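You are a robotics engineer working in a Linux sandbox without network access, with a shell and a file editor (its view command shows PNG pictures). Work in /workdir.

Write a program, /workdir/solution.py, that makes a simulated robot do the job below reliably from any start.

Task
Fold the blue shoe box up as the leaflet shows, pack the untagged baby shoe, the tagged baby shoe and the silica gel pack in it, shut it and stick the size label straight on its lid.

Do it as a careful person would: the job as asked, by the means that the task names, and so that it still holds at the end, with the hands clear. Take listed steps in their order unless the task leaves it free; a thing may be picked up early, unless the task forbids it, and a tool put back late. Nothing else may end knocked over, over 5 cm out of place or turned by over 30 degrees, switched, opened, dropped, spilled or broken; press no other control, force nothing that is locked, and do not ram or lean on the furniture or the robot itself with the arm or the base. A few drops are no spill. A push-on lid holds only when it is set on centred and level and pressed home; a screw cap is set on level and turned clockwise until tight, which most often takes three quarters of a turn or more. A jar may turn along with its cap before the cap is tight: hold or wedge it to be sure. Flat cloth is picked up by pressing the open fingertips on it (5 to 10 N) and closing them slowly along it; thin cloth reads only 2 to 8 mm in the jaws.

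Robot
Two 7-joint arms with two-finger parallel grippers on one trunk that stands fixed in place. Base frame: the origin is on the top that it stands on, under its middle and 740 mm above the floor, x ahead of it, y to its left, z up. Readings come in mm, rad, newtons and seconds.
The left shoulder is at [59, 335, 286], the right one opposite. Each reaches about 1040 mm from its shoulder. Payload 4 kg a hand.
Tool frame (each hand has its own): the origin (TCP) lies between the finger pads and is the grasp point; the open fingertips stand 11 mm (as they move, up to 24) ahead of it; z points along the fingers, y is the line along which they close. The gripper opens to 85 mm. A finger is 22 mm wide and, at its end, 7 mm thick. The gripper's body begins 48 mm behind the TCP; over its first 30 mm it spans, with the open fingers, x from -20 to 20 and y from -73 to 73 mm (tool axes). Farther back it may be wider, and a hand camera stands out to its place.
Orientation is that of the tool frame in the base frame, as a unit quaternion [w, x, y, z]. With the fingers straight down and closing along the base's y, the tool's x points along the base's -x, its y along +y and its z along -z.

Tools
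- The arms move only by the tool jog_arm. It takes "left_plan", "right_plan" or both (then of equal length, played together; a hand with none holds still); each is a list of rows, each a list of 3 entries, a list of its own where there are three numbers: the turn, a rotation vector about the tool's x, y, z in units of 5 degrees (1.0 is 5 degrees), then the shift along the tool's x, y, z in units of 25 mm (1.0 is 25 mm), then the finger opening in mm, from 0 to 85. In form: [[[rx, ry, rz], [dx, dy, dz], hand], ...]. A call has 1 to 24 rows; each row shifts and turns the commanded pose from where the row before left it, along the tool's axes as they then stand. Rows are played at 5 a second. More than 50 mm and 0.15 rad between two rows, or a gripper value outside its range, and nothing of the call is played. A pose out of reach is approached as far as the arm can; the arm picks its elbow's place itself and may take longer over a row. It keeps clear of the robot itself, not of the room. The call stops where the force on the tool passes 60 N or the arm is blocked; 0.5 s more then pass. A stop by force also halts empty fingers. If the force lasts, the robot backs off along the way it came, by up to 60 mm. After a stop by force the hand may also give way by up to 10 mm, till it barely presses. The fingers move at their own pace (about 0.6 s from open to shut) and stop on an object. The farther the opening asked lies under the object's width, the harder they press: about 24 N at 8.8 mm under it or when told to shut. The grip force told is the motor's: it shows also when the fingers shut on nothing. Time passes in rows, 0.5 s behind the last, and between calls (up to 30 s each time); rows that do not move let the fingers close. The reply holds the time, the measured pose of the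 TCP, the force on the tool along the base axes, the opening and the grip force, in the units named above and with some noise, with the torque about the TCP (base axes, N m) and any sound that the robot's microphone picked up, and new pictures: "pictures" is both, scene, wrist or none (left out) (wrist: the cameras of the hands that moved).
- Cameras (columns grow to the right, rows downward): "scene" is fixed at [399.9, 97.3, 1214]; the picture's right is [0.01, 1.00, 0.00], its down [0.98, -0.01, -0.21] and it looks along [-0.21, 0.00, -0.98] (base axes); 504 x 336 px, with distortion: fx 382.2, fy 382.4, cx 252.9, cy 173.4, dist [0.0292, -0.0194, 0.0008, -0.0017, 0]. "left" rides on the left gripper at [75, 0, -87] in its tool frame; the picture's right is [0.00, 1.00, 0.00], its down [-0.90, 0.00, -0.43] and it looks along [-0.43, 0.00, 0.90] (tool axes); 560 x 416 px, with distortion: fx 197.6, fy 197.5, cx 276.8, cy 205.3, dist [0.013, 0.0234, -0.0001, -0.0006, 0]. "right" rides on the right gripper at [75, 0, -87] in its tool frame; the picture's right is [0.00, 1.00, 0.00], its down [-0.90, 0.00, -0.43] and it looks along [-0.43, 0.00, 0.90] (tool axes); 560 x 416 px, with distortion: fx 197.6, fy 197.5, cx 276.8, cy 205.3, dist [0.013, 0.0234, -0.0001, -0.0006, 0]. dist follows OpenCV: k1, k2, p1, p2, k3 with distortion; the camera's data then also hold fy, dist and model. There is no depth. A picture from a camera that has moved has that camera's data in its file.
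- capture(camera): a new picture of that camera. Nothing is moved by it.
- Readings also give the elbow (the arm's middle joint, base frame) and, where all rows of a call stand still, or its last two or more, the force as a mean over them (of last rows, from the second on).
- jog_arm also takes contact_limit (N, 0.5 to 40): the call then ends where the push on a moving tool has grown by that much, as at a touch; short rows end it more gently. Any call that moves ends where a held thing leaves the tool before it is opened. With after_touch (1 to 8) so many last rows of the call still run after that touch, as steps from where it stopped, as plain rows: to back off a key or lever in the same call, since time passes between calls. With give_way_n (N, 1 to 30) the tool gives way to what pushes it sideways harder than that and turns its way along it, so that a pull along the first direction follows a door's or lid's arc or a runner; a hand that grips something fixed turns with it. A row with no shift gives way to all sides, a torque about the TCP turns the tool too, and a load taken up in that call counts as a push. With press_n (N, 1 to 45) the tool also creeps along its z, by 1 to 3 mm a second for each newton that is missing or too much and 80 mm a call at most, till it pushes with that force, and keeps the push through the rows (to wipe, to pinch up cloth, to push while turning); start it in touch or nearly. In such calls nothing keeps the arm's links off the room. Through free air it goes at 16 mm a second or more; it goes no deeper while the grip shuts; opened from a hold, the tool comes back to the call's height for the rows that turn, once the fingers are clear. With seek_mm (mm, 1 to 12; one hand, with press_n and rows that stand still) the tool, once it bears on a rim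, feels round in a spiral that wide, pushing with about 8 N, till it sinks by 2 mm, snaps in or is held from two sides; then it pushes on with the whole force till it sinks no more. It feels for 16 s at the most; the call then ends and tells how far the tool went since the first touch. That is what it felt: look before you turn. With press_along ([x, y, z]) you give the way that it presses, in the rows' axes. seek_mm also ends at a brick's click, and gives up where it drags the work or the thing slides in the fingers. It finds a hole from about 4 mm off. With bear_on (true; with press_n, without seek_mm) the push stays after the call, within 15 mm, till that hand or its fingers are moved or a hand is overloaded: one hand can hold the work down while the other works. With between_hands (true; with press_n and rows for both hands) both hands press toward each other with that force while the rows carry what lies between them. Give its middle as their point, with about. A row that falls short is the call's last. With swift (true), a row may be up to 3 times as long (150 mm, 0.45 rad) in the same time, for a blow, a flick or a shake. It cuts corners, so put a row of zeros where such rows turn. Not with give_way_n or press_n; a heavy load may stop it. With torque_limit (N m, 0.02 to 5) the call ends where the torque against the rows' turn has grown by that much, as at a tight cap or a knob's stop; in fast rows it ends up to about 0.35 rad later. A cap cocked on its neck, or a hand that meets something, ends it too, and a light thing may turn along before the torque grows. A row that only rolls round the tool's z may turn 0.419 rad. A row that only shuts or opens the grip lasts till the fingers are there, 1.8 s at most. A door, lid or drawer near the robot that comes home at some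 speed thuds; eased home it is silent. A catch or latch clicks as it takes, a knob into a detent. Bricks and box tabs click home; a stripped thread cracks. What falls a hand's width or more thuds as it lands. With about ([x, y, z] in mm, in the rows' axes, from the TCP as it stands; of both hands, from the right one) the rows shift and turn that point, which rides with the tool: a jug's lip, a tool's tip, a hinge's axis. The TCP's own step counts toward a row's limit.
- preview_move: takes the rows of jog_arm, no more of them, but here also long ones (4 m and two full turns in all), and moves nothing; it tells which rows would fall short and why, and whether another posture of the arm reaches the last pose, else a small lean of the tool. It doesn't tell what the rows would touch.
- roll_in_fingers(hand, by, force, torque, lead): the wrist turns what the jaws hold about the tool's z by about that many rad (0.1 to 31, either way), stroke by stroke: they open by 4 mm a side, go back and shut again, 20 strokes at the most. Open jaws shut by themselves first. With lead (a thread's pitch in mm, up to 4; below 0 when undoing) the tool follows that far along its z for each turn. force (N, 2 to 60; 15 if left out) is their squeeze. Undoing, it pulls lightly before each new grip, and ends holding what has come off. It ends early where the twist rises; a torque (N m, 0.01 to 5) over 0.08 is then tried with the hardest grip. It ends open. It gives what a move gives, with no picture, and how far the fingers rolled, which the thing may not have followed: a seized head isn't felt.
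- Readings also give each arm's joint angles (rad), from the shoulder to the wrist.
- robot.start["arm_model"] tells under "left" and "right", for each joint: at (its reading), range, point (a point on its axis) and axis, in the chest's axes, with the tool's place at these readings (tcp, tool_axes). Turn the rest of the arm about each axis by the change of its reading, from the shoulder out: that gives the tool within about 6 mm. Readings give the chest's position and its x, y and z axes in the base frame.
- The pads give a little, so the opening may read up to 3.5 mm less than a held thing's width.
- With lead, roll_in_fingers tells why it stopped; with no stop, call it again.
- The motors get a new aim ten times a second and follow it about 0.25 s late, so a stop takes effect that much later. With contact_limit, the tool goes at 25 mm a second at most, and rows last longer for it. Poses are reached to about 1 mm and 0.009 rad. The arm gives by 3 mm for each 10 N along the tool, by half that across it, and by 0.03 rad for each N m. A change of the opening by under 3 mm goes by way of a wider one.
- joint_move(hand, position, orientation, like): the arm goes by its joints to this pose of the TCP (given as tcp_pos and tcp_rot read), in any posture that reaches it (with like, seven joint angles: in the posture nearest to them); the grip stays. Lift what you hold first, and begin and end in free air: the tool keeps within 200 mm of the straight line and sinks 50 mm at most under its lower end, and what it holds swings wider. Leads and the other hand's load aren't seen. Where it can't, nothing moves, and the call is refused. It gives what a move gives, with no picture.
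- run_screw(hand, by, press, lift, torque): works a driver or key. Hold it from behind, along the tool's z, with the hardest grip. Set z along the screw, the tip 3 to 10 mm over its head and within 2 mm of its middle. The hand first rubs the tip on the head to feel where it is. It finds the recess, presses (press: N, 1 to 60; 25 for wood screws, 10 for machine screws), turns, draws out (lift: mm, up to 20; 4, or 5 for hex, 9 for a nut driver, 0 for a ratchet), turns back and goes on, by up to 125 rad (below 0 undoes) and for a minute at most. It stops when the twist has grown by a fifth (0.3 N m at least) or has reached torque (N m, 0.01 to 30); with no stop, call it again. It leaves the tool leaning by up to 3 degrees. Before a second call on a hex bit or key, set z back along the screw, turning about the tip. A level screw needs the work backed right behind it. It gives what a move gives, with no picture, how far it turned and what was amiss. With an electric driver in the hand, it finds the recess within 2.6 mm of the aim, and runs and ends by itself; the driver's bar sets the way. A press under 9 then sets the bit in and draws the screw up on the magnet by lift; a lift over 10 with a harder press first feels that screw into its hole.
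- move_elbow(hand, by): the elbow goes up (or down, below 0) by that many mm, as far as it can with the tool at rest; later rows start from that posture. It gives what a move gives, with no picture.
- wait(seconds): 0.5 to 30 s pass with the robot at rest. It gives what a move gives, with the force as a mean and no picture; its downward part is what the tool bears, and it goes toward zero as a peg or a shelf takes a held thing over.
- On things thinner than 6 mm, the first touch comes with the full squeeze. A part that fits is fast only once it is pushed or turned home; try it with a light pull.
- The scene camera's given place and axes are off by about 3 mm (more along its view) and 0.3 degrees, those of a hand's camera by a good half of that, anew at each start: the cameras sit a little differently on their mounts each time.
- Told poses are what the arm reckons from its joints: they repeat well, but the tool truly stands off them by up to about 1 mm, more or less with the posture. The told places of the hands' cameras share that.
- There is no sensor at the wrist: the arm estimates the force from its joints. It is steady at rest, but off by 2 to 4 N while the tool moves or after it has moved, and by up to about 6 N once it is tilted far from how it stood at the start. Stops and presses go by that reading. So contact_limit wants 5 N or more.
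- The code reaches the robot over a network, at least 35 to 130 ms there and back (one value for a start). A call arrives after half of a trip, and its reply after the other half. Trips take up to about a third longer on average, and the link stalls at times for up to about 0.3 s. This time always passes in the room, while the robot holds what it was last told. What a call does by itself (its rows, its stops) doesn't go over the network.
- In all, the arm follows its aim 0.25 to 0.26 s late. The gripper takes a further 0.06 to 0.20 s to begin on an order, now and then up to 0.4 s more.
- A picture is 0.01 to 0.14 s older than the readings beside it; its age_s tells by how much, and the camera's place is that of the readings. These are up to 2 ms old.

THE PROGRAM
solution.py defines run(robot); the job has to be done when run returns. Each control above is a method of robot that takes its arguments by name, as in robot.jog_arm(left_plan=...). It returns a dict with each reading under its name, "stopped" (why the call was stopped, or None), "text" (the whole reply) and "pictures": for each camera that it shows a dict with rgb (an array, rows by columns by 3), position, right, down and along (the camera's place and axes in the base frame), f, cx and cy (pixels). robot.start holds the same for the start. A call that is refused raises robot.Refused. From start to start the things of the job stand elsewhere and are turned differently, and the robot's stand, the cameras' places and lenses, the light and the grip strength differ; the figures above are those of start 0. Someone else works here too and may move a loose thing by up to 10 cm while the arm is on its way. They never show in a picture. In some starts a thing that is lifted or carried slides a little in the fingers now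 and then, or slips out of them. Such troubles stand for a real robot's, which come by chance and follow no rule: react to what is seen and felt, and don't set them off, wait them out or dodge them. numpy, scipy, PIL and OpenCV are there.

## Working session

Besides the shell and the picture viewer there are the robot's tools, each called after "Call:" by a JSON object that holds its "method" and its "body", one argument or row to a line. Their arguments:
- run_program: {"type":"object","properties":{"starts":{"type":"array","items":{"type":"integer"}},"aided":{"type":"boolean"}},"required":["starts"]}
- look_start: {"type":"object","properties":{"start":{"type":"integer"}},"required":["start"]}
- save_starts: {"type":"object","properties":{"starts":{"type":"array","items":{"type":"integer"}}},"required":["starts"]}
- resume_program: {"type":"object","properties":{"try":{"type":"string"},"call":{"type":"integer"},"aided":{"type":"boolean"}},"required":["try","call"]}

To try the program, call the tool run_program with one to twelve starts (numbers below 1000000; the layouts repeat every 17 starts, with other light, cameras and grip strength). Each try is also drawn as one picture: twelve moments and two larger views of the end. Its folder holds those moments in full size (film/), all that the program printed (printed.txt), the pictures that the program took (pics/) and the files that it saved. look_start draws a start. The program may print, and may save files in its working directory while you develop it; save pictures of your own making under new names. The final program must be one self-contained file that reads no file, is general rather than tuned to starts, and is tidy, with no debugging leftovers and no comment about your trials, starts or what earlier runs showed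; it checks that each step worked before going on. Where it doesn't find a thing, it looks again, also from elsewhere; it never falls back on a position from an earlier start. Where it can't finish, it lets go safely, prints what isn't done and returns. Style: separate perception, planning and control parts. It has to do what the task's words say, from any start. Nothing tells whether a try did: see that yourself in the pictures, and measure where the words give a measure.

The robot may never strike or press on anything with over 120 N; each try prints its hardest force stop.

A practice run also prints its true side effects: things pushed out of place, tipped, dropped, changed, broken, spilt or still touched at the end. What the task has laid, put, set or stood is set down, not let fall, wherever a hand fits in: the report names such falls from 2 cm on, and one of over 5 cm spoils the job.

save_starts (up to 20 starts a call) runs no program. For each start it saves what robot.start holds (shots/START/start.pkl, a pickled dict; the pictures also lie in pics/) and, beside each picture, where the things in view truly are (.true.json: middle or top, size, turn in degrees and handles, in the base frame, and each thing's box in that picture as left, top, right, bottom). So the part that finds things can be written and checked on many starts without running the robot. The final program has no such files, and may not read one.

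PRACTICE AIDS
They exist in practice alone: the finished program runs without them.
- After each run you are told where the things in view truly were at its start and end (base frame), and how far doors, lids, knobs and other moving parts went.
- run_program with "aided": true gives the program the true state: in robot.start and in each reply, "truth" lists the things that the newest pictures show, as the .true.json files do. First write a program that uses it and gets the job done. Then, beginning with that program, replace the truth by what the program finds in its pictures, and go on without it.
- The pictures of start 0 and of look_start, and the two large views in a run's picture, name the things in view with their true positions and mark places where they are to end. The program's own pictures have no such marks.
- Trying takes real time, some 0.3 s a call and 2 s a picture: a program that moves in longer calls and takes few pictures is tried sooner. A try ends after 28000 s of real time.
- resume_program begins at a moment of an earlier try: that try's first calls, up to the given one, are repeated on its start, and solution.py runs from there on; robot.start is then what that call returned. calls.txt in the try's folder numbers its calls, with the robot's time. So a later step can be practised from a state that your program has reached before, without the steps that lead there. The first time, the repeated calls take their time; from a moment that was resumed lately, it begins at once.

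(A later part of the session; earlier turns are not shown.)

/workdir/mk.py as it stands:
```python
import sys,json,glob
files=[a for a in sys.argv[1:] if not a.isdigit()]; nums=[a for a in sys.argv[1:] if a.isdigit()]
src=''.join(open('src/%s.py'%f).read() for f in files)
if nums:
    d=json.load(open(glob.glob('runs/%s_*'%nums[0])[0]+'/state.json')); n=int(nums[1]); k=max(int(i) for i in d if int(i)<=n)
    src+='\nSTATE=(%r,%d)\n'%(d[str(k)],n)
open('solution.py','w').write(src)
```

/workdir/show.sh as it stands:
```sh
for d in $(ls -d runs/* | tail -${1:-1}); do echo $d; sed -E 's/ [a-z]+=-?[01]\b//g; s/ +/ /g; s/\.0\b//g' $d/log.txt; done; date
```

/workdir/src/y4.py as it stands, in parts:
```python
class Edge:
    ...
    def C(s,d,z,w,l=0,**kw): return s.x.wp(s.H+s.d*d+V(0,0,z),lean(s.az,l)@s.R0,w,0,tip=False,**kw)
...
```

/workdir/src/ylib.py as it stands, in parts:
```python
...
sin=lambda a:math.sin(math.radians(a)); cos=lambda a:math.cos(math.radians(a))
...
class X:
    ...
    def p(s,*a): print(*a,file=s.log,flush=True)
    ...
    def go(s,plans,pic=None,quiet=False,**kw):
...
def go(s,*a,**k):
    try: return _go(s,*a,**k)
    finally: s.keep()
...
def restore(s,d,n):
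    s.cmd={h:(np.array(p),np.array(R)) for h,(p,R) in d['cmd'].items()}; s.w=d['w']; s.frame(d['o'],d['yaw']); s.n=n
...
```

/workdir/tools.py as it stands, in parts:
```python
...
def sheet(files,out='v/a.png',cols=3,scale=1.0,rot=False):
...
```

Call:
{"method": "run_program", "body": {
  "starts": [16,33],
  "aided": true
}}

```text
start 16: the program ran to its end; ended at 121 s after 49 calls; force stops 0; side effects: shoebox left back ear is still touched; shoebox left side is still touched; picture: runs/033_start16/film.png
truly, at the start (base frame, mm): blue shoe box middle [276.0, 90.0, 2.0], turned 88.0 degrees; untagged baby shoe middle [356.0, -306.0, 31.0], turned -113.0 degrees; blue shoe box inside top [272.0, 90.0, 3.0], turned 88.0 degrees; tagged baby shoe middle [11.0, -168.0, 31.0], turned 103.0 degrees; silica gel pack middle [157.0, -242.0, 13.0], turned 171.0 degrees; size label middle [327.0, 458.0, 75.0], turned 124.0 degrees; shoe strap middle [363.0, -309.0, 46.0], turned to -0.0 degrees (shut 0.0, open 110.0); blue shoe box front wall middle [380.0, 87.0, 2.0], turned to 0.0 degrees (shut 90.0, open 0.0); blue shoe box right front ear middle [382.0, 222.0, 2.0], turned to -0.0 degrees (shut 90.0, open 0.0); blue shoe box left front ear middle [375.0, -48.0, 2.0], turned to -0.0 degrees (shut 90.0, open 0.0); blue shoe box right outer wall middle [280.0, 236.0, 2.0], turned to -0.0 degrees (shut 90.0, open 0.0); blue shoe box left inner wall middle [270.0, -137.0, 2.0], turned to 0.0 degrees (shut 90.0, open 0.0); blue shoe box right wall top middle [281.0, 277.0, 2.0], turned to 0.0 degrees (shut 90.0, open 0.0); blue shoe box left wall top middle [271.0, -97.0, 2.0], turned to 0.0 degrees (shut 90.0, open 0.0); blue shoe box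 right inner wall middle [282.0, 317.0, 2.0], turned to 0.0 degrees (shut 90.0, open 0.0); blue shoe box left outer wall middle [272.0, -56.0, 2.0], turned to -0.0 degrees (shut 90.0, open 0.0)
truly, at the end (base frame, mm): blue shoe box middle [429.0, 62.0, 2.0], turned 90.0 degrees; untagged baby shoe middle [356.0, -306.0, 31.0], turned -113.0 degrees; blue shoe box inside top [425.0, 62.0, 3.0], turned 90.0 degrees; tagged baby shoe middle [11.0, -168.0, 31.0], turned 103.0 degrees; silica gel pack middle [157.0, -242.0, 13.0], turned 171.0 degrees; size label middle [327.0, 458.0, 75.0], turned 124.0 degrees; blue shoe box left back ear middle [384.0, -60.0, 41.0], turned to 55.4 degrees (shut 90.0, open 0.0); blue shoe box left outer wall middle [428.0, -84.0, 2.0], turned to -0.0 degrees (shut 90.0, open 0.0); blue shoe box right inner wall middle [431.0, 182.0, 79.0], turned to 73.2 degrees (shut 90.0, open 0.0); blue shoe box left wall top middle [428.0, -125.0, 2.0], turned to 1.1 degrees (shut 90.0, open 0.0); blue shoe box right lid wing middle [353.0, 187.0, 143.0], turned to 0.1 degrees (shut 90.0, open 0.0); blue shoe box right wall top middle [431.0, 217.0, 64.0], turned to 37.1 degrees (shut 90.0, open 0.0); blue shoe box right back ear middle [390.0, 168.0, 41.0], turned to 87.7 degrees (shut 90.0, open 0.0); blue shoe box left inner wall middle [428.0, -165.0, 3.0], turned to -0.0 degrees (shut 90.0, open 0.0); blue shoe box right outer wall middle [430.0, 194.0, 31.0], turned to 51.2 degrees (shut 90.0, open 0.0); blue shoe box left front ear middle [524.0, -67.0, 29.0], turned to -40.4 degrees (shut 90.0, open 0.0)
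truly, parts that move: shoe strap turns from 0 (shut) to 110 (open) degrees: -0 at the start, -0 to -0 on the way, -0 at the end; blue shoe box front wall turns from 90 (shut) to 0 (open) degrees: 0 at the start, 0 to 160.4 on the way, 73.4 at the end; blue shoe box right front ear turns from 90 (shut) to 0 (open) degrees: -0 at the start, -75 to -0 on the way, -40.9 at the end; blue shoe box left front ear turns from 90 (shut) to 0 (open) degrees: -0 at the start, -75 to -0 on the way, -40.4 at the end; blue shoe box right outer wall turns from 90 (shut) to 0 (open) degrees: -0 at the start, -0 to 90.4 on the way, 51.2 at the end; blue shoe box left inner wall turns from 90 (shut) to 0 (open) degrees: 0 at the start, 0 to 0 on the way, -0 at the end; blue shoe box right wall top turns from 90 (shut) to 0 (open) degrees: 0 at the start, -2.5 to 69.8 on the way, 37.1 at the end; blue shoe box left wall top turns from 90 (shut) to 0 (open) degrees: 0 at the start, 0 to 1.6 on the way, 1.1 at the end

start 33: the program ran to its end; ended at 124 s after 53 calls; force stops 0; side effects: shoebox left back ear is still touched; shoebox left side is still touched; picture: runs/033_start33/film.png
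truly, at the start (base frame, mm): blue shoe box middle [276.0, 90.0, 2.0], turned 88.0 degrees; untagged baby shoe middle [356.0, -306.0, 31.0], turned -113.0 degrees; blue shoe box inside top [272.0, 90.0, 3.0], turned 88.0 degrees; tagged baby shoe middle [11.0, -168.0, 31.0], turned 103.0 degrees; silica gel pack middle [157.0, -242.0, 13.0], turned 171.0 degrees; size label middle [327.0, 458.0, 75.0], turned 124.0 degrees; shoe strap middle [363.0, -309.0, 46.0], turned to -0.0 degrees (shut 0.0, open 110.0); blue shoe box front wall middle [380.0, 87.0, 2.0], turned to 0.0 degrees (shut 90.0, open 0.0); blue shoe box right front ear middle [382.0, 222.0, 2.0], turned to -0.0 degrees (shut 90.0, open 0.0); blue shoe box left front ear middle [375.0, -48.0, 2.0], turned to -0.0 degrees (shut 90.0, open 0.0); blue shoe box left inner wall middle [270.0, -137.0, 2.0], turned to 0.0 degrees (shut 90.0, open 0.0); blue shoe box left wall top middle [271.0, -97.0, 2.0], turned to 0.0 degrees (shut 90.0, open 0.0); blue shoe box right outer wall middle [280.0, 236.0, 2.0], turned to -0.0 degrees (shut 90.0, open 0.0); blue shoe box left outer wall middle [272.0, -56.0, 2.0], turned to -0.0 degrees (shut 90.0, open 0.0); blue shoe box right wall top middle [281.0, 277.0, 2.0], turned to 0.0 degrees (shut 90.0, open 0.0); blue shoe box right inner wall middle [282.0, 317.0, 2.0], turned to 0.0 degrees (shut 90.0, open 0.0)
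truly, at the end (base frame, mm): blue shoe box middle [427.0, 63.0, 2.0], turned 90.0 degrees; untagged baby shoe middle [356.0, -306.0, 31.0], turned -113.0 degrees; blue shoe box inside top [423.0, 63.0, 3.0], turned 90.0 degrees; tagged baby shoe middle [11.0, -168.0, 31.0], turned 103.0 degrees; silica gel pack middle [157.0, -242.0, 13.0], turned 171.0 degrees; size label middle [327.0, 458.0, 75.0], turned 124.0 degrees; blue shoe box left back ear middle [386.0, -60.0, 38.0], turned to 54.2 degrees (shut 90.0, open 0.0); blue shoe box left outer wall middle [428.0, -83.0, 2.0], turned to -0.0 degrees (shut 90.0, open 0.0); blue shoe box right inner wall middle [426.0, 184.0, 80.0], turned to 70.8 degrees (shut 90.0, open 0.0); blue shoe box left wall top middle [428.0, -124.0, 2.0], turned to 0.9 degrees (shut 90.0, open 0.0); blue shoe box right lid wing middle [359.0, 188.0, 143.0], turned to 0.1 degrees (shut 90.0, open 0.0); blue shoe box right wall top middle [426.0, 219.0, 64.0], turned to 37.5 degrees (shut 90.0, open 0.0); blue shoe box left inner wall middle [429.0, -164.0, 2.0], turned to 0.0 degrees (shut 90.0, open 0.0); blue shoe box right back ear middle [390.0, 169.0, 38.0], turned to 88.7 degrees (shut 90.0, open 0.0); blue shoe box right outer wall middle [426.0, 195.0, 31.0], turned to 51.0 degrees (shut 90.0, open 0.0); blue shoe box left front ear middle [523.0, -64.0, 30.0], turned to -39.0 degrees (shut 90.0, open 0.0)
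truly, parts that move: shoe strap turns from 0 (shut) to 110 (open) degrees: -0 at the start, -0 to -0 on the way, -0 at the end; blue shoe box front wall turns from 90 (shut) to 0 (open) degrees: 0 at the start, 0 to 159.8 on the way, 73 at the end; blue shoe box right front ear turns from 90 (shut) to 0 (open) degrees: -0 at the start, -72.9 to -0 on the way, -39.5 at the end; blue shoe box left front ear turns from 90 (shut) to 0 (open) degrees: -0 at the start, -72.9 to -0 on the way, -39 at the end; blue shoe box left inner wall turns from 90 (shut) to 0 (open) degrees: 0 at the start, 0 to 0 on the way, 0 at the end; blue shoe box left wall top turns from 90 (shut) to 0 (open) degrees: 0 at the start, 0 to 0.9 on the way, 0.9 at the end; blue shoe box right outer wall turns from 90 (shut) to 0 (open) degrees: -0 at the start, -0 to 90.4 on the way, 51 at the end; blue shoe box left outer wall turns from 90 (shut) to 0 (open) degrees: -0 at the start, -0.7 to -0 on the way, -0 at the end
```

```bash
cd /workdir; sh show.sh 2
```

```text
runs/033_start16
5 t14 l err [ 1.4 -7.5 0.4] F [ 2.8 -11.8 -2.1] w 56.8
6 t16 l err [-0.1 1. -0. ] F [-0.1 1.9 0.3] w 55.2
 ANG 6 fw=16 box [275, 91, 2] 89 0
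7 t21 l err [-0.7 -3.4 5.4] F [ 1.1 -4.4 15.1] w 56.4
 ANG 7 fw=160 lfe=-70 rfe=-70 box [275, 91, 2] 89 0
 ANG 9 fw=160 lfe=-75 rfe=-75 box [275, 91, 2] 89 0
10 t28 l err [ 0. 0.7 -0.1] F [-0.6 1.2 -1.1] w 39.6
 ANG 10 fw=92 lfe=-40 rfe=-40 box [275, 91, 2] 89 0
11 t29 l err [0.1 1.5 0.2] F [-0.3 1.3 -1.7] w 3.2
13 t33 l err [ 0.5 0.5 -0.2] F [-0.3 0.9 1.6] w 2.8
 ANG 13 fw=91 rfe=-40 box [423, 62, 2] 90 1
15 t41 l err [ 0.3 0.5 12.5] F [ 3. 7.5 31.2] w 0 r err [ 0.9 -0.2 0. ] F [1.1 0.2 0.6] w 55.6
 ANG 15 fw=90 rfe=-40 box [423, 62, 2] 90 0
17 t45 r err [-4.6 -0.3 -0.8] F [-7.6 0.8 1.7] w 56.8
18 t47 r err [ 0.6 -0.3 0.2] F [1.6 0.1 0.6] w 55.6
 ANG 18 fw=90 lbe=17 rfe=-40 box [423, 62, 2] 90 0
19 t53 r err [ 2.6 -0.7 0.5] F [3.1 0.2 0.9] w 3.2
20 t56 r err [ 1.4 -0. 0. ] F [ 3.4 0.4 -1.3] w 3.2
21 t59 r err [1.6 0.1 3.6] F [0.3 4.4 8.9] w 3.6
 ANG 21 bw=85 fw=90 lfe=-40 lwt=2 rfe=-40 box [425, 61, 2] 90 0
22 t60 r err [ 1.4 0.2 12.6] F [-3.6 6.7 27.8] w 3.6
23 t63 l err [ 0.4 0.7 -0.1] F [-1.4 1.6 0.4] w 0
 ANG 23 bw=85 fw=90 lfe=-40 lwt=2 rfe=-40 box [425, 61, 2] 90 0
25 t69 l err [0.5 0.3 0.1] F [-1. -0.3 0.4] w 0
 ANG 25 bw=85 fw~=90 lfe=-40 lwt=2 rbe=168 box [426, 62, 2] 90 0
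26 t72 l err [-0.4 1.3 -1. ] F [ 0. -0.1 0.8] w 0
 ANG 26 bw=85 fw~=90 lfe=-40 lwt=2 rfe=-40 box [426, 62, 2] 90 0
27 t76 l err [0.2 1.3 0.1] F [-1.6 0.1 0. ] w 0
 ANG 27 bw=85 fw=73 lfe=-40 lwt=2 rbe=90 rfe=-41 box [426, 62, 2] 90 0
28 t78 l err [-0. 0. 0.3] F [-1.5 -1.2 0. ] w 0
 ANG 28 bw=85 fw~=73 lfe=-40 lwt=2 rbe=90 box [426, 62, 2] 90 0
29 t81 l err [ 0.5 0.8 -0.2] F [0.2 0.2 0.5] w 54.8
31 t84 l err [ 7.3 -0.1 1.5] F [14.3 2.5 3.6] w 56.4
32 t87 l err [ 0.1 0.3 -0. ] F [ 1.1 0.5 -0.2] w 54.8
 ANG 32 bw=85 fw~=73 lfe=-40 lwt=2 rbe=90 riw=17 box [427, 60, 2] 90 0
33 t90 l err [0.9 1.2 0.3] F [2.7 1.6 0.3] w 55.2
 ANG 33 bw~=85 fw~=73 lfe=-40 lwt=2 rbe=90 rfe=-41 riw=60 row=15 rwt=13 box [427, 60, 2] 90 0
34 t92 l err [1.9 0.6 3.3] F [3.3 2.9 6.6] w 14.4
 ANG 34 bw~=85 fw~=73 lfe=-40 lwt=2 rbe=90 riw=55 row=63 rwt=7 box [427, 60, 2] 90 0
35 t95 l err [ 0.2 1.1 -0.3] F [0.1 0.9 0.4] w 0
 ANG 35 bw=85 fw=73 lfe=-40 lwt=2 riw=36 box [427, 60, 2] 90 0
36 t98 l err [-0.1 0.4 -0.2] F [0.4 0.1 2.1] w 0
 ANG 36 bw~=85 fw~=73 lfe=-40 lwt=2 rbe=90 riw=59 row=73 rwt=6 box [427, 60, 2] 90 0
37 t100 l err [0.2 0.5 0.5] F [0.3 1.3 2.2] w 0
 ANG 37 bw=85 lwt=2 rbe=90 riw=81 row=90 rwt=12 box [427, 60, 2] 90 0
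38 t104 l err [ 0. 1.3 -0.1] F [-0.5 1.4 2. ] w 72.4
 ANG 38 bw~=85 fw~=73 lfe=-40 lwt=2 rbe=90 rfe=-41 riw=97 row=82 rwt=9 box [427, 61, 2] 90 0
39 t106 l err [-6.3 0.7 14.1] F [-5.4 9.3 30.3] w 48.8
 ANG 39 bw~=86 fw~=73 lbe=56 lwt=2 rbe=103 rfe=-41 riw=121 row=89 rwt=-2 box [428, 61, 2] 90 0
 ! 40 ['stopped in row 4 (left hand): the held thing left the tool; the commanded pose is now the measured one']
41 t109 l err [0.1 0.4 0. ] F [2.5 2. 4.5] w 16.8
 ANG 41 bw~=86 fw~=73 lbe=56 lfe=-40 rfe=-41 riw=129 row=90 rwt=39 box [429, 61, 2] 90 0
42 t111 l err [ 1.3 -0.2 5.9] F [ 6.2 5. 16.9] w 9.2
 ANG 42 bw~=86 fw~=74 lbe=56 lfe=-40 rfe=-41 riw=123 row=90 rwt=56 box [429, 60, 2] 90 0
43 t112 l err [-0.5 -0.9 2.4] F [3.2 0.4 8. ] w 14.4
 ANG 43 bw=86 fw~=74 lbe=56 lfe=-40 rfe=-41 riw=124 row=90 rwt=51 box [429, 61, 2] 89 0
44 t113 l err [-0.4 -1.3 3.5] F [ 3.8 -0.6 10.2] w 14
 ANG 44 bw=86 fw~=74 lbe=56 lfe=-40 rfe=-41 riw=122 row=90 rwt=53 box [429, 61, 2] 89 0
45 t115 l err [ 0. -1.2 8.3] F [ 5.1 5.1 21.9] w 12.8
 ANG 45 bw=86 fw~=74 lbe=56 lfe=-40 rfe=-41 riw=117 row=90 rwt=60 box [429, 61, 2] 89 0
 ! 46 ['stopped in row 4 (left hand): the held thing left the tool; the commanded pose is now the measured one']
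47 t117 l err [ 0.4 -1.5 13.5] F [ 5.8 5.7 33.9] w 11.6
 ANG 47 bw=86 fw~=74 lbe=56 lfe=-40 rfe=-41 riw=109 row=90 rwt=70 box [429, 61, 2] 90 0
48 t119 l err [ 0.3 -1.7 18.3] F [ 6.6 7.9 45.1] w 11.6
 ANG 48 bw=86 fw~=74 lbe=56 lfe=-40 rfe=-41 riw=108 row=90 rwt=70 box [429, 61, 2] 89 0
49 t121 l err [ 0.4 -0.1 -1.4] F [-1.2 -0.2 -0.3] w 50.8
 ANG 49 bw~=86 fw~=72 lbe=55 lfe=-40 rbe=88 riw=73 row=51 rwt=37 box [429, 62, 2] 90 1
runs/033_start33
5 t14 l err [ 1.7 -6.1 0.7] F [ 2.5 -10.1 -1.5] w 57.3
6 t16 l err [ 0.9 1.4 -0.4] F [-1.4 -0.2 -0.5] w 55.2
 ANG 6 fw=16 box [275, 91, 2] 89 0
7 t21 l err [ 0.1 -3.2 5.1] F [ 1.3 -4. 11.1] w 58
 ANG 7 fw=159 lfe=-68 rfe=-68 box [275, 91, 2] 89 0
 ANG 9 fw=160 lfe=-73 rfe=-73 box [275, 91, 2] 89 0
10 t28 l err [ 1.2 0.5 -0.1] F [ 1. -1.9 -0.9] w 40.5
 ANG 10 fw=92 lfe=-39 rfe=-39 box [275, 91, 2] 89 0
11 t29 l err [0.9 1.5 0.1] F [-0.8 1.9 1.4] w 3.2
13 t33 l err [0.9 0.4 0.1] F [0.2 0.2 2.3] w 2.8
 ANG 13 fw=90 rfe=-39 box [424, 63, 2] 90 0
15 t42 l err [ 0.3 -0.1 12.7] F [ 1.6 4.8 28.5] w 0 r err [ 0.4 -0.7 0. ] F [-0.7 -0. 0. ] w 55.2
 ANG 15 fw=90 rfe=-39 box [424, 63, 2] 90 0
17 t45 r err [-4.5 -0.1 -0.5] F [-10.2 -0.4 2.9] w 57.3
18 t47 r err [ 1. -0.2 0.4] F [-0.2 1.3 1.1] w 55.2
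 ANG 18 fw=90 lbe=17 rfe=-39 box [424, 63, 2] 90 0
19 t54 r err [ 2.4 -0.5 0.3] F [ 2.9 -1.7 3.1] w 3.2
20 t57 r err [1.2 1.2 1.5] F [-1.8 3.7 7. ] w 2.8
21 t60 r err [ 1.3 -0.2 2.8] F [-2.5 3.5 6.4] w 3.7
 ANG 21 bw=85 fw=90 lfe=-39 rfe=-39 box [426, 62, 2] 90 0
22 t61 r err [ 1.3 -0.4 12.4] F [-5.1 4.5 28.1] w 3.7
23 t64 l err [0.4 0.1 0.4] F [-0.9 -0.8 -1. ] w 0
 ANG 23 bw=86 fw=90 lfe=-39 rfe=-39 box [426, 62, 2] 90 0
25 t70 l err [0.9 0.3 0.3] F [ 0.9 -0.7 0.2] w 0
 ANG 25 bw=86 fw~=90 lfe=-39 rbe=166 box [426, 62, 2] 90 0
26 t72 l err [0.5 0.8 0.7] F [ 0.4 0.8 -1.3] w 0
 ANG 26 bw=86 fw~=90 lfe=-39 rfe=-39 box [426, 62, 2] 90 0
27 t76 l err [1.2 0.7 0.6] F [0.7 0.6 1.6] w 0
 ANG 27 bw~=86 fw=73 lfe=-39 rbe=89 rfe=-40 box [426, 62, 2] 90 0
28 t79 l err [0.9 0.4 0.5] F [-1.3 0.5 -0.2] w 0
 ANG 28 bw=86 fw~=73 lfe=-39 rbe=89 box [426, 62, 2] 90 0
29 t80 l err [1. 0.3 0.2] F [-0.9 0.5 0.1] w 55.7
31 t84 l err [ 7.3 -0.4 1.2] F [12.9 0.7 3.7] w 58
32 t86 l err [0.1 0. 0.8] F [ 1. 0.4 -1.7] w 55.7
 ANG 32 bw=86 fw~=73 lfe=-39 rbe=89 riw=16 box [426, 62, 2] 90 0
33 t89 l err [1.7 1. 0.1] F [5.3 0.5 1. ] w 55.9
 ANG 33 bw~=86 fw~=73 lfe=-39 rbe=89 rfe=-40 riw=58 row=14 rwt=14 box [426, 62, 2] 90 0
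34 t92 l err [3. 0.4 4.6] F [6.3 1.1 8.9] w 14.5
 ANG 34 bw~=86 fw~=73 lfe=-39 rbe=89 riw=45 row=68 rwt=6 box [426, 62, 2] 90 0
35 t95 l err [0.9 0.2 1. ] F [ 0.8 -0.7 0. ] w 0
 ANG 35 bw=86 fw=73 lfe=-39 riw=34 box [426, 62, 2] 90 0
36 t97 l err [0.5 0.3 1.9] F [3.3 1.2 4.7] w 0
 ANG 36 bw~=86 fw~=73 lfe=-39 rbe=89 rfe=-40 riw=61 row=76 rwt=8 box [426, 62, 2] 90 0
37 t99 l err [0.2 0.6 1.9] F [ 1.9 -0.3 2.2] w 0
 ANG 37 bw~=86 fw~=73 lbe=55 lfe=-39 rbe=89 riw=61 row=83 rwt=8 box [426, 62, 2] 90 0
38 t100 l err [-0.1 0.1 3. ] F [ 2.4 -0.2 4.9] w 0
 ANG 38 bw~=86 fw~=73 lbe=55 lfe=-39 rbe=89 riw=74 row=84 rwt=12 box [426, 62, 2] 90 0
39 t101 l err [-0.4 0.1 4.5] F [2.4 4.5 9.5] w 0
 ANG 39 bw~=86 fw~=73 lbe=55 lfe=-39 rbe=89 riw=97 row=86 rwt=12 box [426, 62, 2] 90 0
40 t102 l err [-0.1 -0.3 6.4] F [ 0.2 1.5 11.7] w 0
 ANG 40 bw~=86 fw~=73 lbe=55 rbe=89 rfe=-40 riw=109 row=79 rwt=10 box [426, 62, 2] 90 0
41 t104 l err [1.4 0.1 1.2] F [ 1.9 -0.8 1.9] w 0
 ANG 41 bw~=86 lbe=55 rbe=90 riw=96 row=90 rwt=7 box [426, 62, 2] 90 0
42 t108 l err [1.3 0. 1.1] F [-0.2 0.7 0.6] w 72.5
 ANG 42 bw~=86 fw~=73 lbe=55 rbe=89 rfe=-40 riw=102 row=74 rwt=7 box [426, 62, 2] 90 0
43 t110 l err [-5.6 -0.1 16.3] F [-5.8 7.2 32.1] w 51.3
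 ANG 43 bw~=88 fw~=73 lbe=55 rbe=110 rfe=-40 riw=115 row=88 box [426, 62, 2] 90 0
44 t111 l err [-13.7 -0.4 22. ] F [-16.2 8.9 41.2] w 50.4
 ANG 44 bw~=89 fw~=73 lbe=55 rbe=109 rfe=-40 riw=116 row=88 box [426, 62, 2] 90 0
45 t113 l err [-16.6 -0.6 25.4] F [-20.1 11. 47.5] w 49.2
 ANG 45 bw~=90 fw~=73 lbe=55 rbe=111 rfe=-40 riw=117 row=90 rwt=3 box [426, 62, 2] 90 0
 ! 46 ['stopped in row 4 (left hand): the held thing left the tool; the commanded pose is now the measured one']
47 t115 l err [ 0.1 -1.6 3.7] F [0.3 1.6 4.3] w 14
 ANG 47 bw~=91 fw~=73 lbe=55 lfe=-39 rfe=-40 riw=125 row=90 rwt=50 box [428, 63, 2] 90 0
 ! 48 ['stopped in row 3 (left hand): the held thing left the tool; the commanded pose is now the measured one']
49 t117 l err [ 0.3 -2. 3.7] F [0.4 0.6 6.7] w 13.6
 ANG 49 bw~=90 fw~=73 lbe=55 lfe=-39 rfe=-40 riw=124 row=90 rwt=52 box [428, 62, 2] 90 0
50 t118 l err [ 0.4 -2.1 9.1] F [ 2.8 2.6 19.9] w 12.4
 ANG 50 bw~=90 fw~=73 lbe=55 lfe=-39 rfe=-40 riw=122 row=90 rwt=55 box [428, 62, 2] 90 0
51 t120 l err [ 0.3 -2.4 13.7] F [ 3.4 4.9 30.4] w 13.1
 ANG 51 bw~=90 fw~=73 lbe=55 lfe=-39 rfe=-40 riw=108 row=90 rwt=69 box [428, 62, 2] 90 0
52 t122 l err [ 0.3 -2.6 18.6] F [ 4.4 8.2 40.2] w 13.1
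 ANG 52 bw~=90 fw~=73 lbe=55 lfe=-39 rfe=-40 riw=108 row=90 rwt=70 box [428, 62, 2] 90 0
53 t124 l err [0.4 0.3 1. ] F [ 0.9 -0.5 0. ] w 49.7
 ANG 53 bw~=90 fw~=73 lbe=54 lfe=-39 rbe=89 riw=71 row=51 rwt=38 box [427, 63, 2] 90 0
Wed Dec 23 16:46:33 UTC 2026
```

```bash
cd /workdir; ls runs/030_start15/pics | tr '\n' ' '; echo; ls runs/033_start16/pics | grep png | tr '\n' ' '; cat tools.py
```

```text
000_left.json 000_left.png 000_right.json 000_right.png 000_scene.json 000_scene.png 009_scene.json 009_scene.png 010_scene.json 010_scene.png 011_scene.json 011_scene.png 012_scene.json 012_scene.png 013_scene.json 013_scene.png 014_scene.json 014_scene.png 015_scene.json 015_scene.png 016_scene.json 016_scene.png 017_scene.json 017_scene.png 018_left.json 018_left.png 018_scene.json 018_scene.png 019_left.json 019_left.png 019_scene.json 019_scene.png 020_left.json 020_left.png 020_scene.json 020_scene.png 021_left.json 021_left.png 021_scene.json 021_scene.png 022_left.json 022_left.png 022_scene.json 022_scene.png 023_left.json 023_left.png 023_scene.json 023_scene.png 024_left.json 024_left.png 024_scene.json 024_scene.png 025_left.json 025_left.png 025_scene.json 025_scene.png 
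000_left.png 000_right.png 000_scene.png 008_scene.png 009_scene.png 011_scene.png 012_scene.png 015_scene.png 018_scene.png 021_scene.png 025_scene.png 027_scene.png 030_scene.png 031_scene.png 032_scene.png 033_scene.png 038_scene.png 039_scene.png 040_scene.png 041_scene.png 042_scene.png 043_scene.png 044_scene.png 045_left.png 045_scene.png 046_left.png 046_scene.png 047_left.png 047_scene.png 048_scene.png 049_scene.png 050_scene.png 051_scene.png 052_scene.png 053_scene.png 054_scene.png 055_left.png 055_scene.png import json,cv2,numpy as np,glob,pickle
def load(png):
    c=json.load(open(png[:-4]+'.json'))
    for k in ['position','right','down','along','dist']: c[k]=np.array(c[k],float)
    c['rgb']=cv2.imread(png)[:,:,::-1].copy(); return c
def project(c,P):
    d=np.asarray(P,float)-c['position']
    z=d@c['along']; x=d@c['right']/z; y=d@c['down']/z
    k1,k2,p1,p2,k3=c['dist']; r2=x*x+y*y; f=1+k1*r2+k2*r2*r2+k3*r2**3
    xd=x*f+2*p1*x*y+p2*(r2+2*x*x); yd=y*f+p1*(r2+2*y*y)+2*p2*x*y
    u=c['f']*xd+c['cx']; v=c['fy']*yd+c['cy']
    bad=(z<=1)|(r2>5)
    return np.stack([np.where(bad,-1e4,u),np.where(bad,-1e4,v)],-1)
def rectify(c,o,ex,ey,xr,yr,s=2):
    xs=np.arange(xr[0],xr[1],1/s); ys=np.arange(yr[1],yr[0],-1/s)
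    X,Y=np.meshgrid(xs,ys)
    P=np.array(o,float)+X[...,None]*np.array(ex)+Y[...,None]*np.array(ey)
    uv=project(c,P).astype(np.float32)
    return cv2.remap(c['rgb'],uv[...,0],uv[...,1],cv2.INTER_CUBIC)
def grid(im,xr,yr,s,step=20):
    im=im.copy(); ov=im.copy()
    for x in range(int(np.ceil(xr[0]/step))*step,int(xr[1]),step):
        px=int((x-xr[0])*s); cv2.line(ov,(px,0),(px,im.shape[0]),(255,0,0),1); cv2.putText(im,str(x),(px-10,10),0,0.35,(255,255,0),1)
    for y in range(int(np.ceil(yr[0]/step))*step,int(yr[1]),step):
        py=int((yr[1]-y)*s); cv2.line(ov,(0,py),(im.shape[1],py),(255,0,0),1); cv2.putText(im,str(y),(0,py+4),0,0.35,(255,255,0),1)
    return cv2.addWeighted(im,0.75,ov,0.25,0)
def save(n,im): cv2.imwrite('v/'+n+'.png',im[:,:,::-1])
def sheet(files,out='v/a.png',cols=3,scale=1.0,rot=False):
    ims=[]
    for f in files:
        im=cv2.imread(f)
        if rot and 'scene' not in f: im=cv2.rotate(im,cv2.ROTATE_180)
        im=cv2.resize(im,(int(560*scale),int(416*scale)),interpolation=cv2.INTER_AREA if scale<1 else cv2.INTER_CUBIC)
        cv2.putText(im,f.split('/')[-1][:-4],(5,15),0,0.5,(0,0,255),2); ims.append(im)
    while len(ims)%cols: ims.append(ims[0]*0)
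    cv2.imwrite(out,np.vstack([np.hstack(ims[i:i+cols]) for i in range(0,len(ims),cols)]))
```

```bash
cd /workdir; python - <<'E'
from tools import *
sheet(['runs/030_start15/pics/%s.png'%n for n in ('018_left','022_left','023_left','025_left')]+['runs/033_start16/pics/%s.png'%n for n in ('047_left','055_left')],cols=3,scale=1.0)
E
```

```text
(no output)
```

View /workdir/v/a.png

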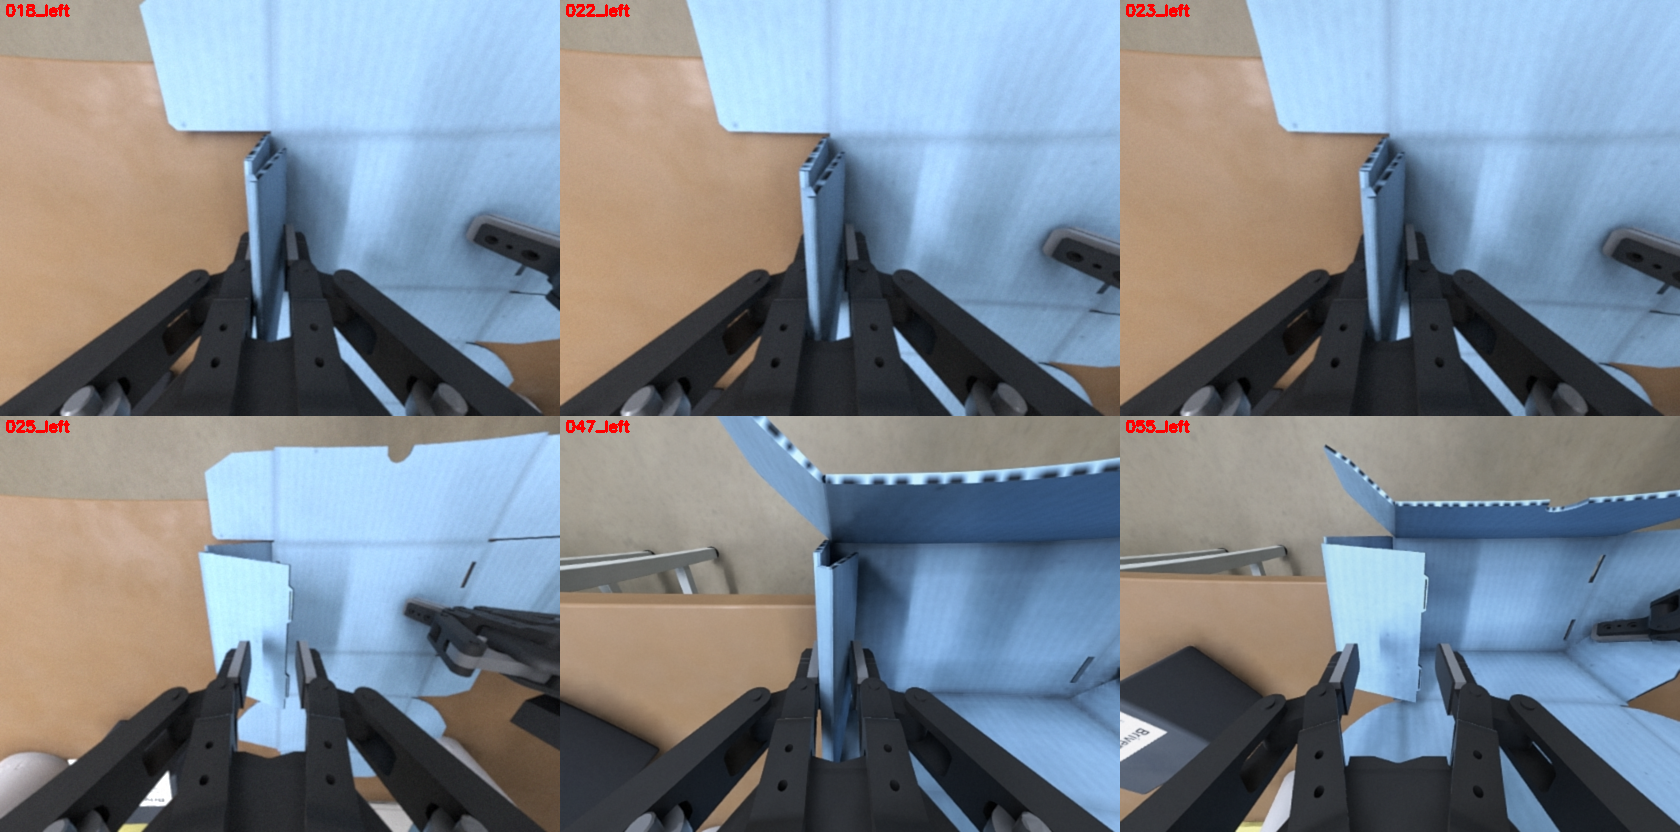

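```bash
cd /workdir; python - <<'E'
import cv2,numpy as np
a=cv2.imread('runs/030_start15/pics/025_left.png'); b=cv2.imread('runs/033_start16/pics/055_left.png')
c=[a[140:230,250:340],a[125:215,425:515],b[130:220,260:350],b[120:210,420:510]]
cv2.imwrite('v/a.png',np.hstack([cv2.resize(x,None,fx=4.5,fy=4.5,interpolation=cv2.INTER_CUBIC) for x in c]))
E
```

```text
(no output)
```

View /workdir/v/a.png

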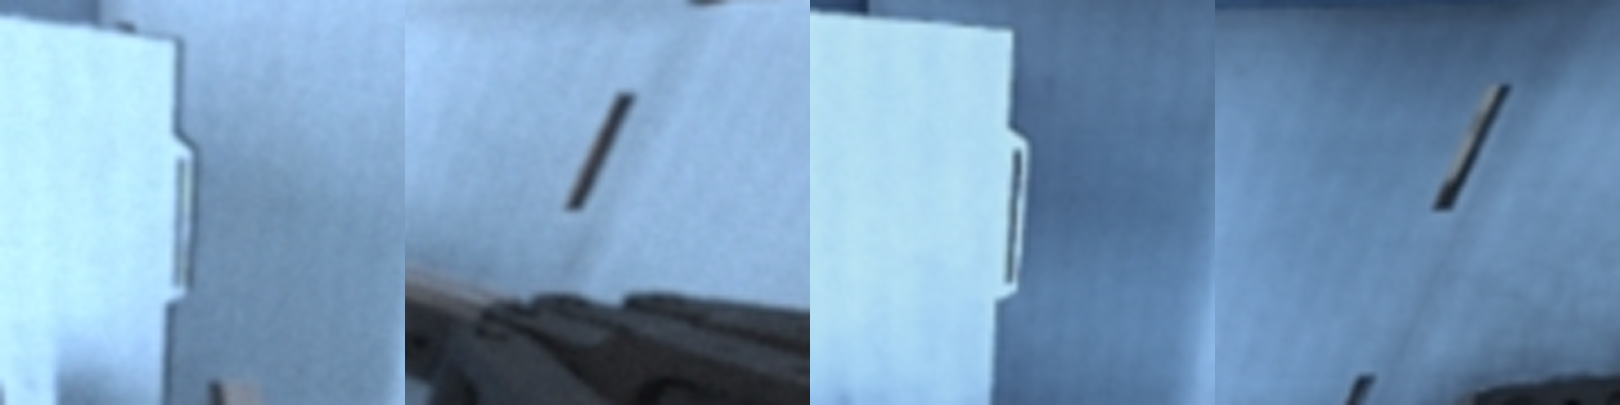

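```bash
cd /workdir; cat > src/m.py <<'E'
def run(robot):
    x=X(robot); x.restore(*STATE); A='left'; B='right'; k=1; wp=x.wp
    def rep(tag):
        a=[x.T['right '+n]['now'] for n in ('outer wall','wall top','inner wall')]
        u=108+75*cos(a[0])+7*cos(a[0]+a[1])+76*cos(sum(a)); z=1.5+75*sin(a[0])+7*sin(a[0]+a[1])+76*sin(sum(a))
        x.p('   >>',tag,a,'tab u %.1f z %.1f'%(u,z),'grip',x.st['left_gripper_force'])
        return a[1]>78
    try:
        e=Edge(x,(0,-5),90-90*k,0,-90)
        def do(tag,seq):
            for u,z,w,l in seq:
                x.go({A:[e.C(u,z,w,l,n=3)]},pic='scene')
                if rep((tag,u,z,w,l)): return True
        do('a',[(104.5,50,0,0),(104.5,50,8,0),(104.5,30,8,0),(104.5,24,8,0),(104.5,18,8,0),(104.5,12,8,0)]) or \
        do('b',[(104.5,36,14,0),(104.5,24,14,0),(107.5,24,14,0),(110.5,24,14,0),(114,24,14,0),(114,18,14,0),(118,18,14,0)]) or \
        do('c',[(104.5,36,14,0),(104.5,22,14,0),(104.5,22,10.5,0),(104.5,22,7,0),(104.5,22,3.5,0),(104.5,22,0,0),(104.5,10,0,0)])
        x.go({A:[e.C(104.5,34,12,n=2),e.C(104.5,36,30,n=3),e.C(104.5,60,50,n=3),e.C(104.5,130,50)]},pic='both')
    except RuntimeError as e: x.p('ABORT',e)
E
python mk.py ylib y4 y5 m 024 40
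```

```text
(no output)
```

Call:
{"method": "resume_program", "body": {
  "try": "024_start16",
  "call": 40,
  "aided": true
}}

```text
start 16: the program ran to its end; ended at 119 s after 4 calls; force stops 1, the hardest at 60 N; side effects: shoebox left back ear is still touched; shoebox right side is still touched; shoebox right inner is still touched; shoebox left side is still touched; picture: runs/034_start16/film.png
truly, at the start (base frame, mm): blue shoe box middle [276.0, 90.0, 2.0], turned 88.0 degrees; untagged baby shoe middle [356.0, -306.0, 31.0], turned -113.0 degrees; blue shoe box inside top [272.0, 90.0, 3.0], turned 88.0 degrees; tagged baby shoe middle [11.0, -168.0, 31.0], turned 103.0 degrees; silica gel pack middle [157.0, -242.0, 13.0], turned 171.0 degrees; size label middle [327.0, 458.0, 75.0], turned 124.0 degrees; shoe strap middle [363.0, -309.0, 46.0], turned to -0.0 degrees (shut 0.0, open 110.0); blue shoe box front wall middle [380.0, 87.0, 2.0], turned to 0.0 degrees (shut 90.0, open 0.0); blue shoe box right front ear middle [382.0, 222.0, 2.0], turned to -0.0 degrees (shut 90.0, open 0.0); blue shoe box left front ear middle [375.0, -48.0, 2.0], turned to -0.0 degrees (shut 90.0, open 0.0); blue shoe box right outer wall middle [280.0, 236.0, 2.0], turned to -0.0 degrees (shut 90.0, open 0.0); blue shoe box left inner wall middle [270.0, -137.0, 2.0], turned to 0.0 degrees (shut 90.0, open 0.0); blue shoe box right wall top middle [281.0, 277.0, 2.0], turned to 0.0 degrees (shut 90.0, open 0.0); blue shoe box left wall top middle [271.0, -97.0, 2.0], turned to 0.0 degrees (shut 90.0, open 0.0); blue shoe box right inner wall middle [282.0, 317.0, 2.0], turned to 0.0 degrees (shut 90.0, open 0.0); blue shoe box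 left outer wall middle [272.0, -56.0, 2.0], turned to -0.0 degrees (shut 90.0, open 0.0)
truly, at the end (base frame, mm): blue shoe box middle [425.0, 62.0, 5.0], turned 90.0 degrees; untagged baby shoe middle [356.0, -306.0, 31.0], turned -113.0 degrees; blue shoe box inside top [421.0, 62.0, 6.0], turned 90.0 degrees; tagged baby shoe middle [11.0, -168.0, 31.0], turned 103.0 degrees; silica gel pack middle [157.0, -242.0, 13.0], turned 171.0 degrees; size label middle [327.0, 458.0, 75.0], turned 124.0 degrees; blue shoe box right inner wall middle [425.0, 163.0, 47.0], turned to 120.5 degrees (shut 90.0, open 0.0); blue shoe box right outer wall middle [425.0, 170.0, 43.0], turned to 90.4 degrees (shut 90.0, open 0.0); blue shoe box left back ear middle [381.0, -60.0, 41.0], turned to 55.6 degrees (shut 90.0, open 0.0); blue shoe box right wall top middle [425.0, 166.0, 83.0], turned to 58.8 degrees (shut 90.0, open 0.0); blue shoe box right front ear middle [467.0, 166.0, 46.0], turned to 90.0 degrees (shut 90.0, open 0.0); blue shoe box left outer wall middle [425.0, -84.0, 2.0], turned to -0.7 degrees (shut 90.0, open 0.0); blue shoe box right back ear middle [387.0, 167.0, 44.0], turned to 90.0 degrees (shut 90.0, open 0.0); blue shoe box left wall top middle [424.0, -125.0, 2.0], turned to 1.1 degrees (shut 90.0, open 0.0); blue shoe box left inner wall middle [424.0, -165.0, 2.0], turned to 0.8 degrees (shut 90.0, open 0.0); blue shoe box left front ear middle [502.0, -73.0, 38.0], turned to -12.7 degrees (shut 90.0, open 0.0)
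truly, parts that move: shoe strap turns from 0 (shut) to 110 (open) degrees: -0 at the start, -0 to -0 on the way, -0 at the end; blue shoe box front wall turns from 90 (shut) to 0 (open) degrees: 0 at the start, 0 to 0 on the way, 0 at the end; blue shoe box right front ear turns from 90 (shut) to 0 (open) degrees: -0 at the start, -0 to 90 on the way, 90 at the end; blue shoe box left front ear turns from 90 (shut) to 0 (open) degrees: -0 at the start, -12.7 to -0 on the way, -12.7 at the end; blue shoe box right outer wall turns from 90 (shut) to 0 (open) degrees: -0 at the start, -0 to 90.4 on the way, 90.4 at the end; blue shoe box left inner wall turns from 90 (shut) to 0 (open) degrees: 0 at the start, 0 to 0.8 on the way, 0.8 at the end; blue shoe box right wall top turns from 90 (shut) to 0 (open) degrees: 0 at the start, 0 to 58.8 on the way, 58.8 at the end; blue shoe box left wall top turns from 90 (shut) to 0 (open) degrees: 0 at the start, 0 to 1.1 on the way, 1.1 at the end
```

```bash
cd /workdir; sh show.sh | grep -v ANG
```

```text
runs/034_start16
41 t115 l err [ 1.1 -0.9 8.7] F [ 2.9 4.4 22.6] w 9.2
 >> ('a', 104.5, 50, 0, 0) [90.4, 57.1, 122.3] tab u 101.3 z 4.3 grip 27.7
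42 t118 l err [ 1.2 -1. 8.6] F [-1.1 0.2 -0.8] w 9.2
 >> ('a', 104.5, 50, 8, 0) [90.4, 57.5, 122] tab u 101.4 z 4.2 grip 32.1
 ! 43 ['stops so far: 1, the hardest at 60 N', 'stopped in row 3 (left hand): the force on the tool passed its limit at 60 N (the readings are from after the stop); the commanded pose is now the measured one']
ABORT stop
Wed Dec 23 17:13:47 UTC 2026
```

```bash
cd /workdir; python - <<'E'
s=open('src/m.py').read()
s=s.replace("do('a',[(104.5,50,0,0),(104.5,50,8,0),(104.5,30,8,0),(104.5,24,8,0),(104.5,18,8,0),(104.5,12,8,0)])","do('a',[(104.5,56,14,0),(104.5,36,14,0),(104.5,36,10,0),(104.5,28,10,0),(104.5,22,10,0),(104.5,16,10,0)])")
s=s.replace("(104.5,22,0,0),(104.5,10,0,0)])","(104.5,22,0,0)])")
open('src/m.py','w').write(s)
E
python mk.py ylib y4 y5 m 024 40
```

```text
(no output)
```

Call:
{"method": "resume_program", "body": {
  "try": "024_start16",
  "call": 40,
  "aided": true
}}

```text
start 16: the program ran to its end; ended at 143 s after 21 calls; force stops 0; side effects: shoebox left back ear is still touched; shoebox left side is still touched; picture: runs/035_start16/film.png
truly, at the start (base frame, mm): blue shoe box middle [276.0, 90.0, 2.0], turned 88.0 degrees; untagged baby shoe middle [356.0, -306.0, 31.0], turned -113.0 degrees; blue shoe box inside top [272.0, 90.0, 3.0], turned 88.0 degrees; tagged baby shoe middle [11.0, -168.0, 31.0], turned 103.0 degrees; silica gel pack middle [157.0, -242.0, 13.0], turned 171.0 degrees; size label middle [327.0, 458.0, 75.0], turned 124.0 degrees; shoe strap middle [363.0, -309.0, 46.0], turned to -0.0 degrees (shut 0.0, open 110.0); blue shoe box front wall middle [380.0, 87.0, 2.0], turned to 0.0 degrees (shut 90.0, open 0.0); blue shoe box right front ear middle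 [382.0, 222.0, 2.0], turned to -0.0 degrees (shut 90.0, open 0.0); blue shoe box left front ear middle [375.0, -48.0, 2.0], turned to -0.0 degrees (shut 90.0, open 0.0); blue shoe box right outer wall middle [280.0, 236.0, 2.0], turned to -0.0 degrees (shut 90.0, open 0.0); blue shoe box left inner wall middle [270.0, -137.0, 2.0], turned to 0.0 degrees (shut 90.0, open 0.0); blue shoe box right wall top middle [281.0, 277.0, 2.0], turned to 0.0 degrees (shut 90.0, open 0.0); blue shoe box left wall top middle [271.0, -97.0, 2.0], turned to 0.0 degrees (shut 90.0, open 0.0); blue shoe box right inner wall middle [282.0, 317.0, 2.0], turned to 0.0 degrees (shut 90.0, open 0.0); blue shoe box left outer wall middle [272.0, -56.0, 2.0], turned to -0.0 degrees (shut 90.0, open 0.0)
truly, at the end (base frame, mm): blue shoe box middle [424.0, 63.0, 2.0], turned 90.0 degrees; untagged baby shoe middle [356.0, -306.0, 31.0], turned -113.0 degrees; blue shoe box inside top [420.0, 63.0, 3.0], turned 90.0 degrees; tagged baby shoe middle [11.0, -168.0, 31.0], turned 103.0 degrees; silica gel pack middle [157.0, -242.0, 13.0], turned 171.0 degrees; size label middle [327.0, 458.0, 75.0], turned 124.0 degrees; blue shoe box left back ear middle [380.0, -60.0, 40.0], turned to 54.9 degrees (shut 90.0, open 0.0); blue shoe box left outer wall middle [425.0, -83.0, 2.0], turned to -0.0 degrees (shut 90.0, open 0.0); blue shoe box right inner wall middle [424.0, 183.0, 79.0], turned to 72.3 degrees (shut 90.0, open 0.0); blue shoe box left wall top middle [425.0, -124.0, 2.0], turned to 0.6 degrees (shut 90.0, open 0.0); blue shoe box right lid wing middle [348.0, 188.0, 142.0], turned to 0.1 degrees (shut 90.0, open 0.0); blue shoe box right wall top middle [424.0, 218.0, 64.0],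 turned to 38.0 degrees (shut 90.0, open 0.0); blue shoe box right front ear middle [464.0, 170.0, 41.0], turned to 84.8 degrees (shut 90.0, open 0.0); blue shoe box left inner wall middle [425.0, -165.0, 2.0], turned to 0.2 degrees (shut 90.0, open 0.0); blue shoe box right back ear middle [385.0, 168.0, 40.0], turned to 89.5 degrees (shut 90.0, open 0.0); blue shoe box right outer wall middle [424.0, 194.0, 31.0], turned to 51.4 degrees (shut 90.0, open 0.0)
truly, parts that move: shoe strap turns from 0 (shut) to 110 (open) degrees: -0 at the start, -0 to -0 on the way, -0 at the end; blue shoe box front wall turns from 90 (shut) to 0 (open) degrees: 0 at the start, 0 to 0 on the way, 0 at the end; blue shoe box right front ear turns from 90 (shut) to 0 (open) degrees: -0 at the start, -0 to 90 on the way, 84.8 at the end; blue shoe box left front ear turns from 90 (shut) to 0 (open) degrees: -0 at the start, -12.7 to -0 on the way, -12.7 at the end; blue shoe box right outer wall turns from 90 (shut) to 0 (open) degrees: -0 at the start, -0 to 90.4 on the way, 51.4 at the end; blue shoe box left inner wall turns from 90 (shut) to 0 (open) degrees: 0 at the start, 0 to 0.2 on the way, 0.2 at the end; blue shoe box right wall top turns from 90 (shut) to 0 (open) degrees: 0 at the start, 0 to 69.8 on the way, 38 at the end; blue shoe box left wall top turns from 90 (shut) to 0 (open) degrees: 0 at the start, 0 to 0.6 on the way, 0.6 at the end
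```

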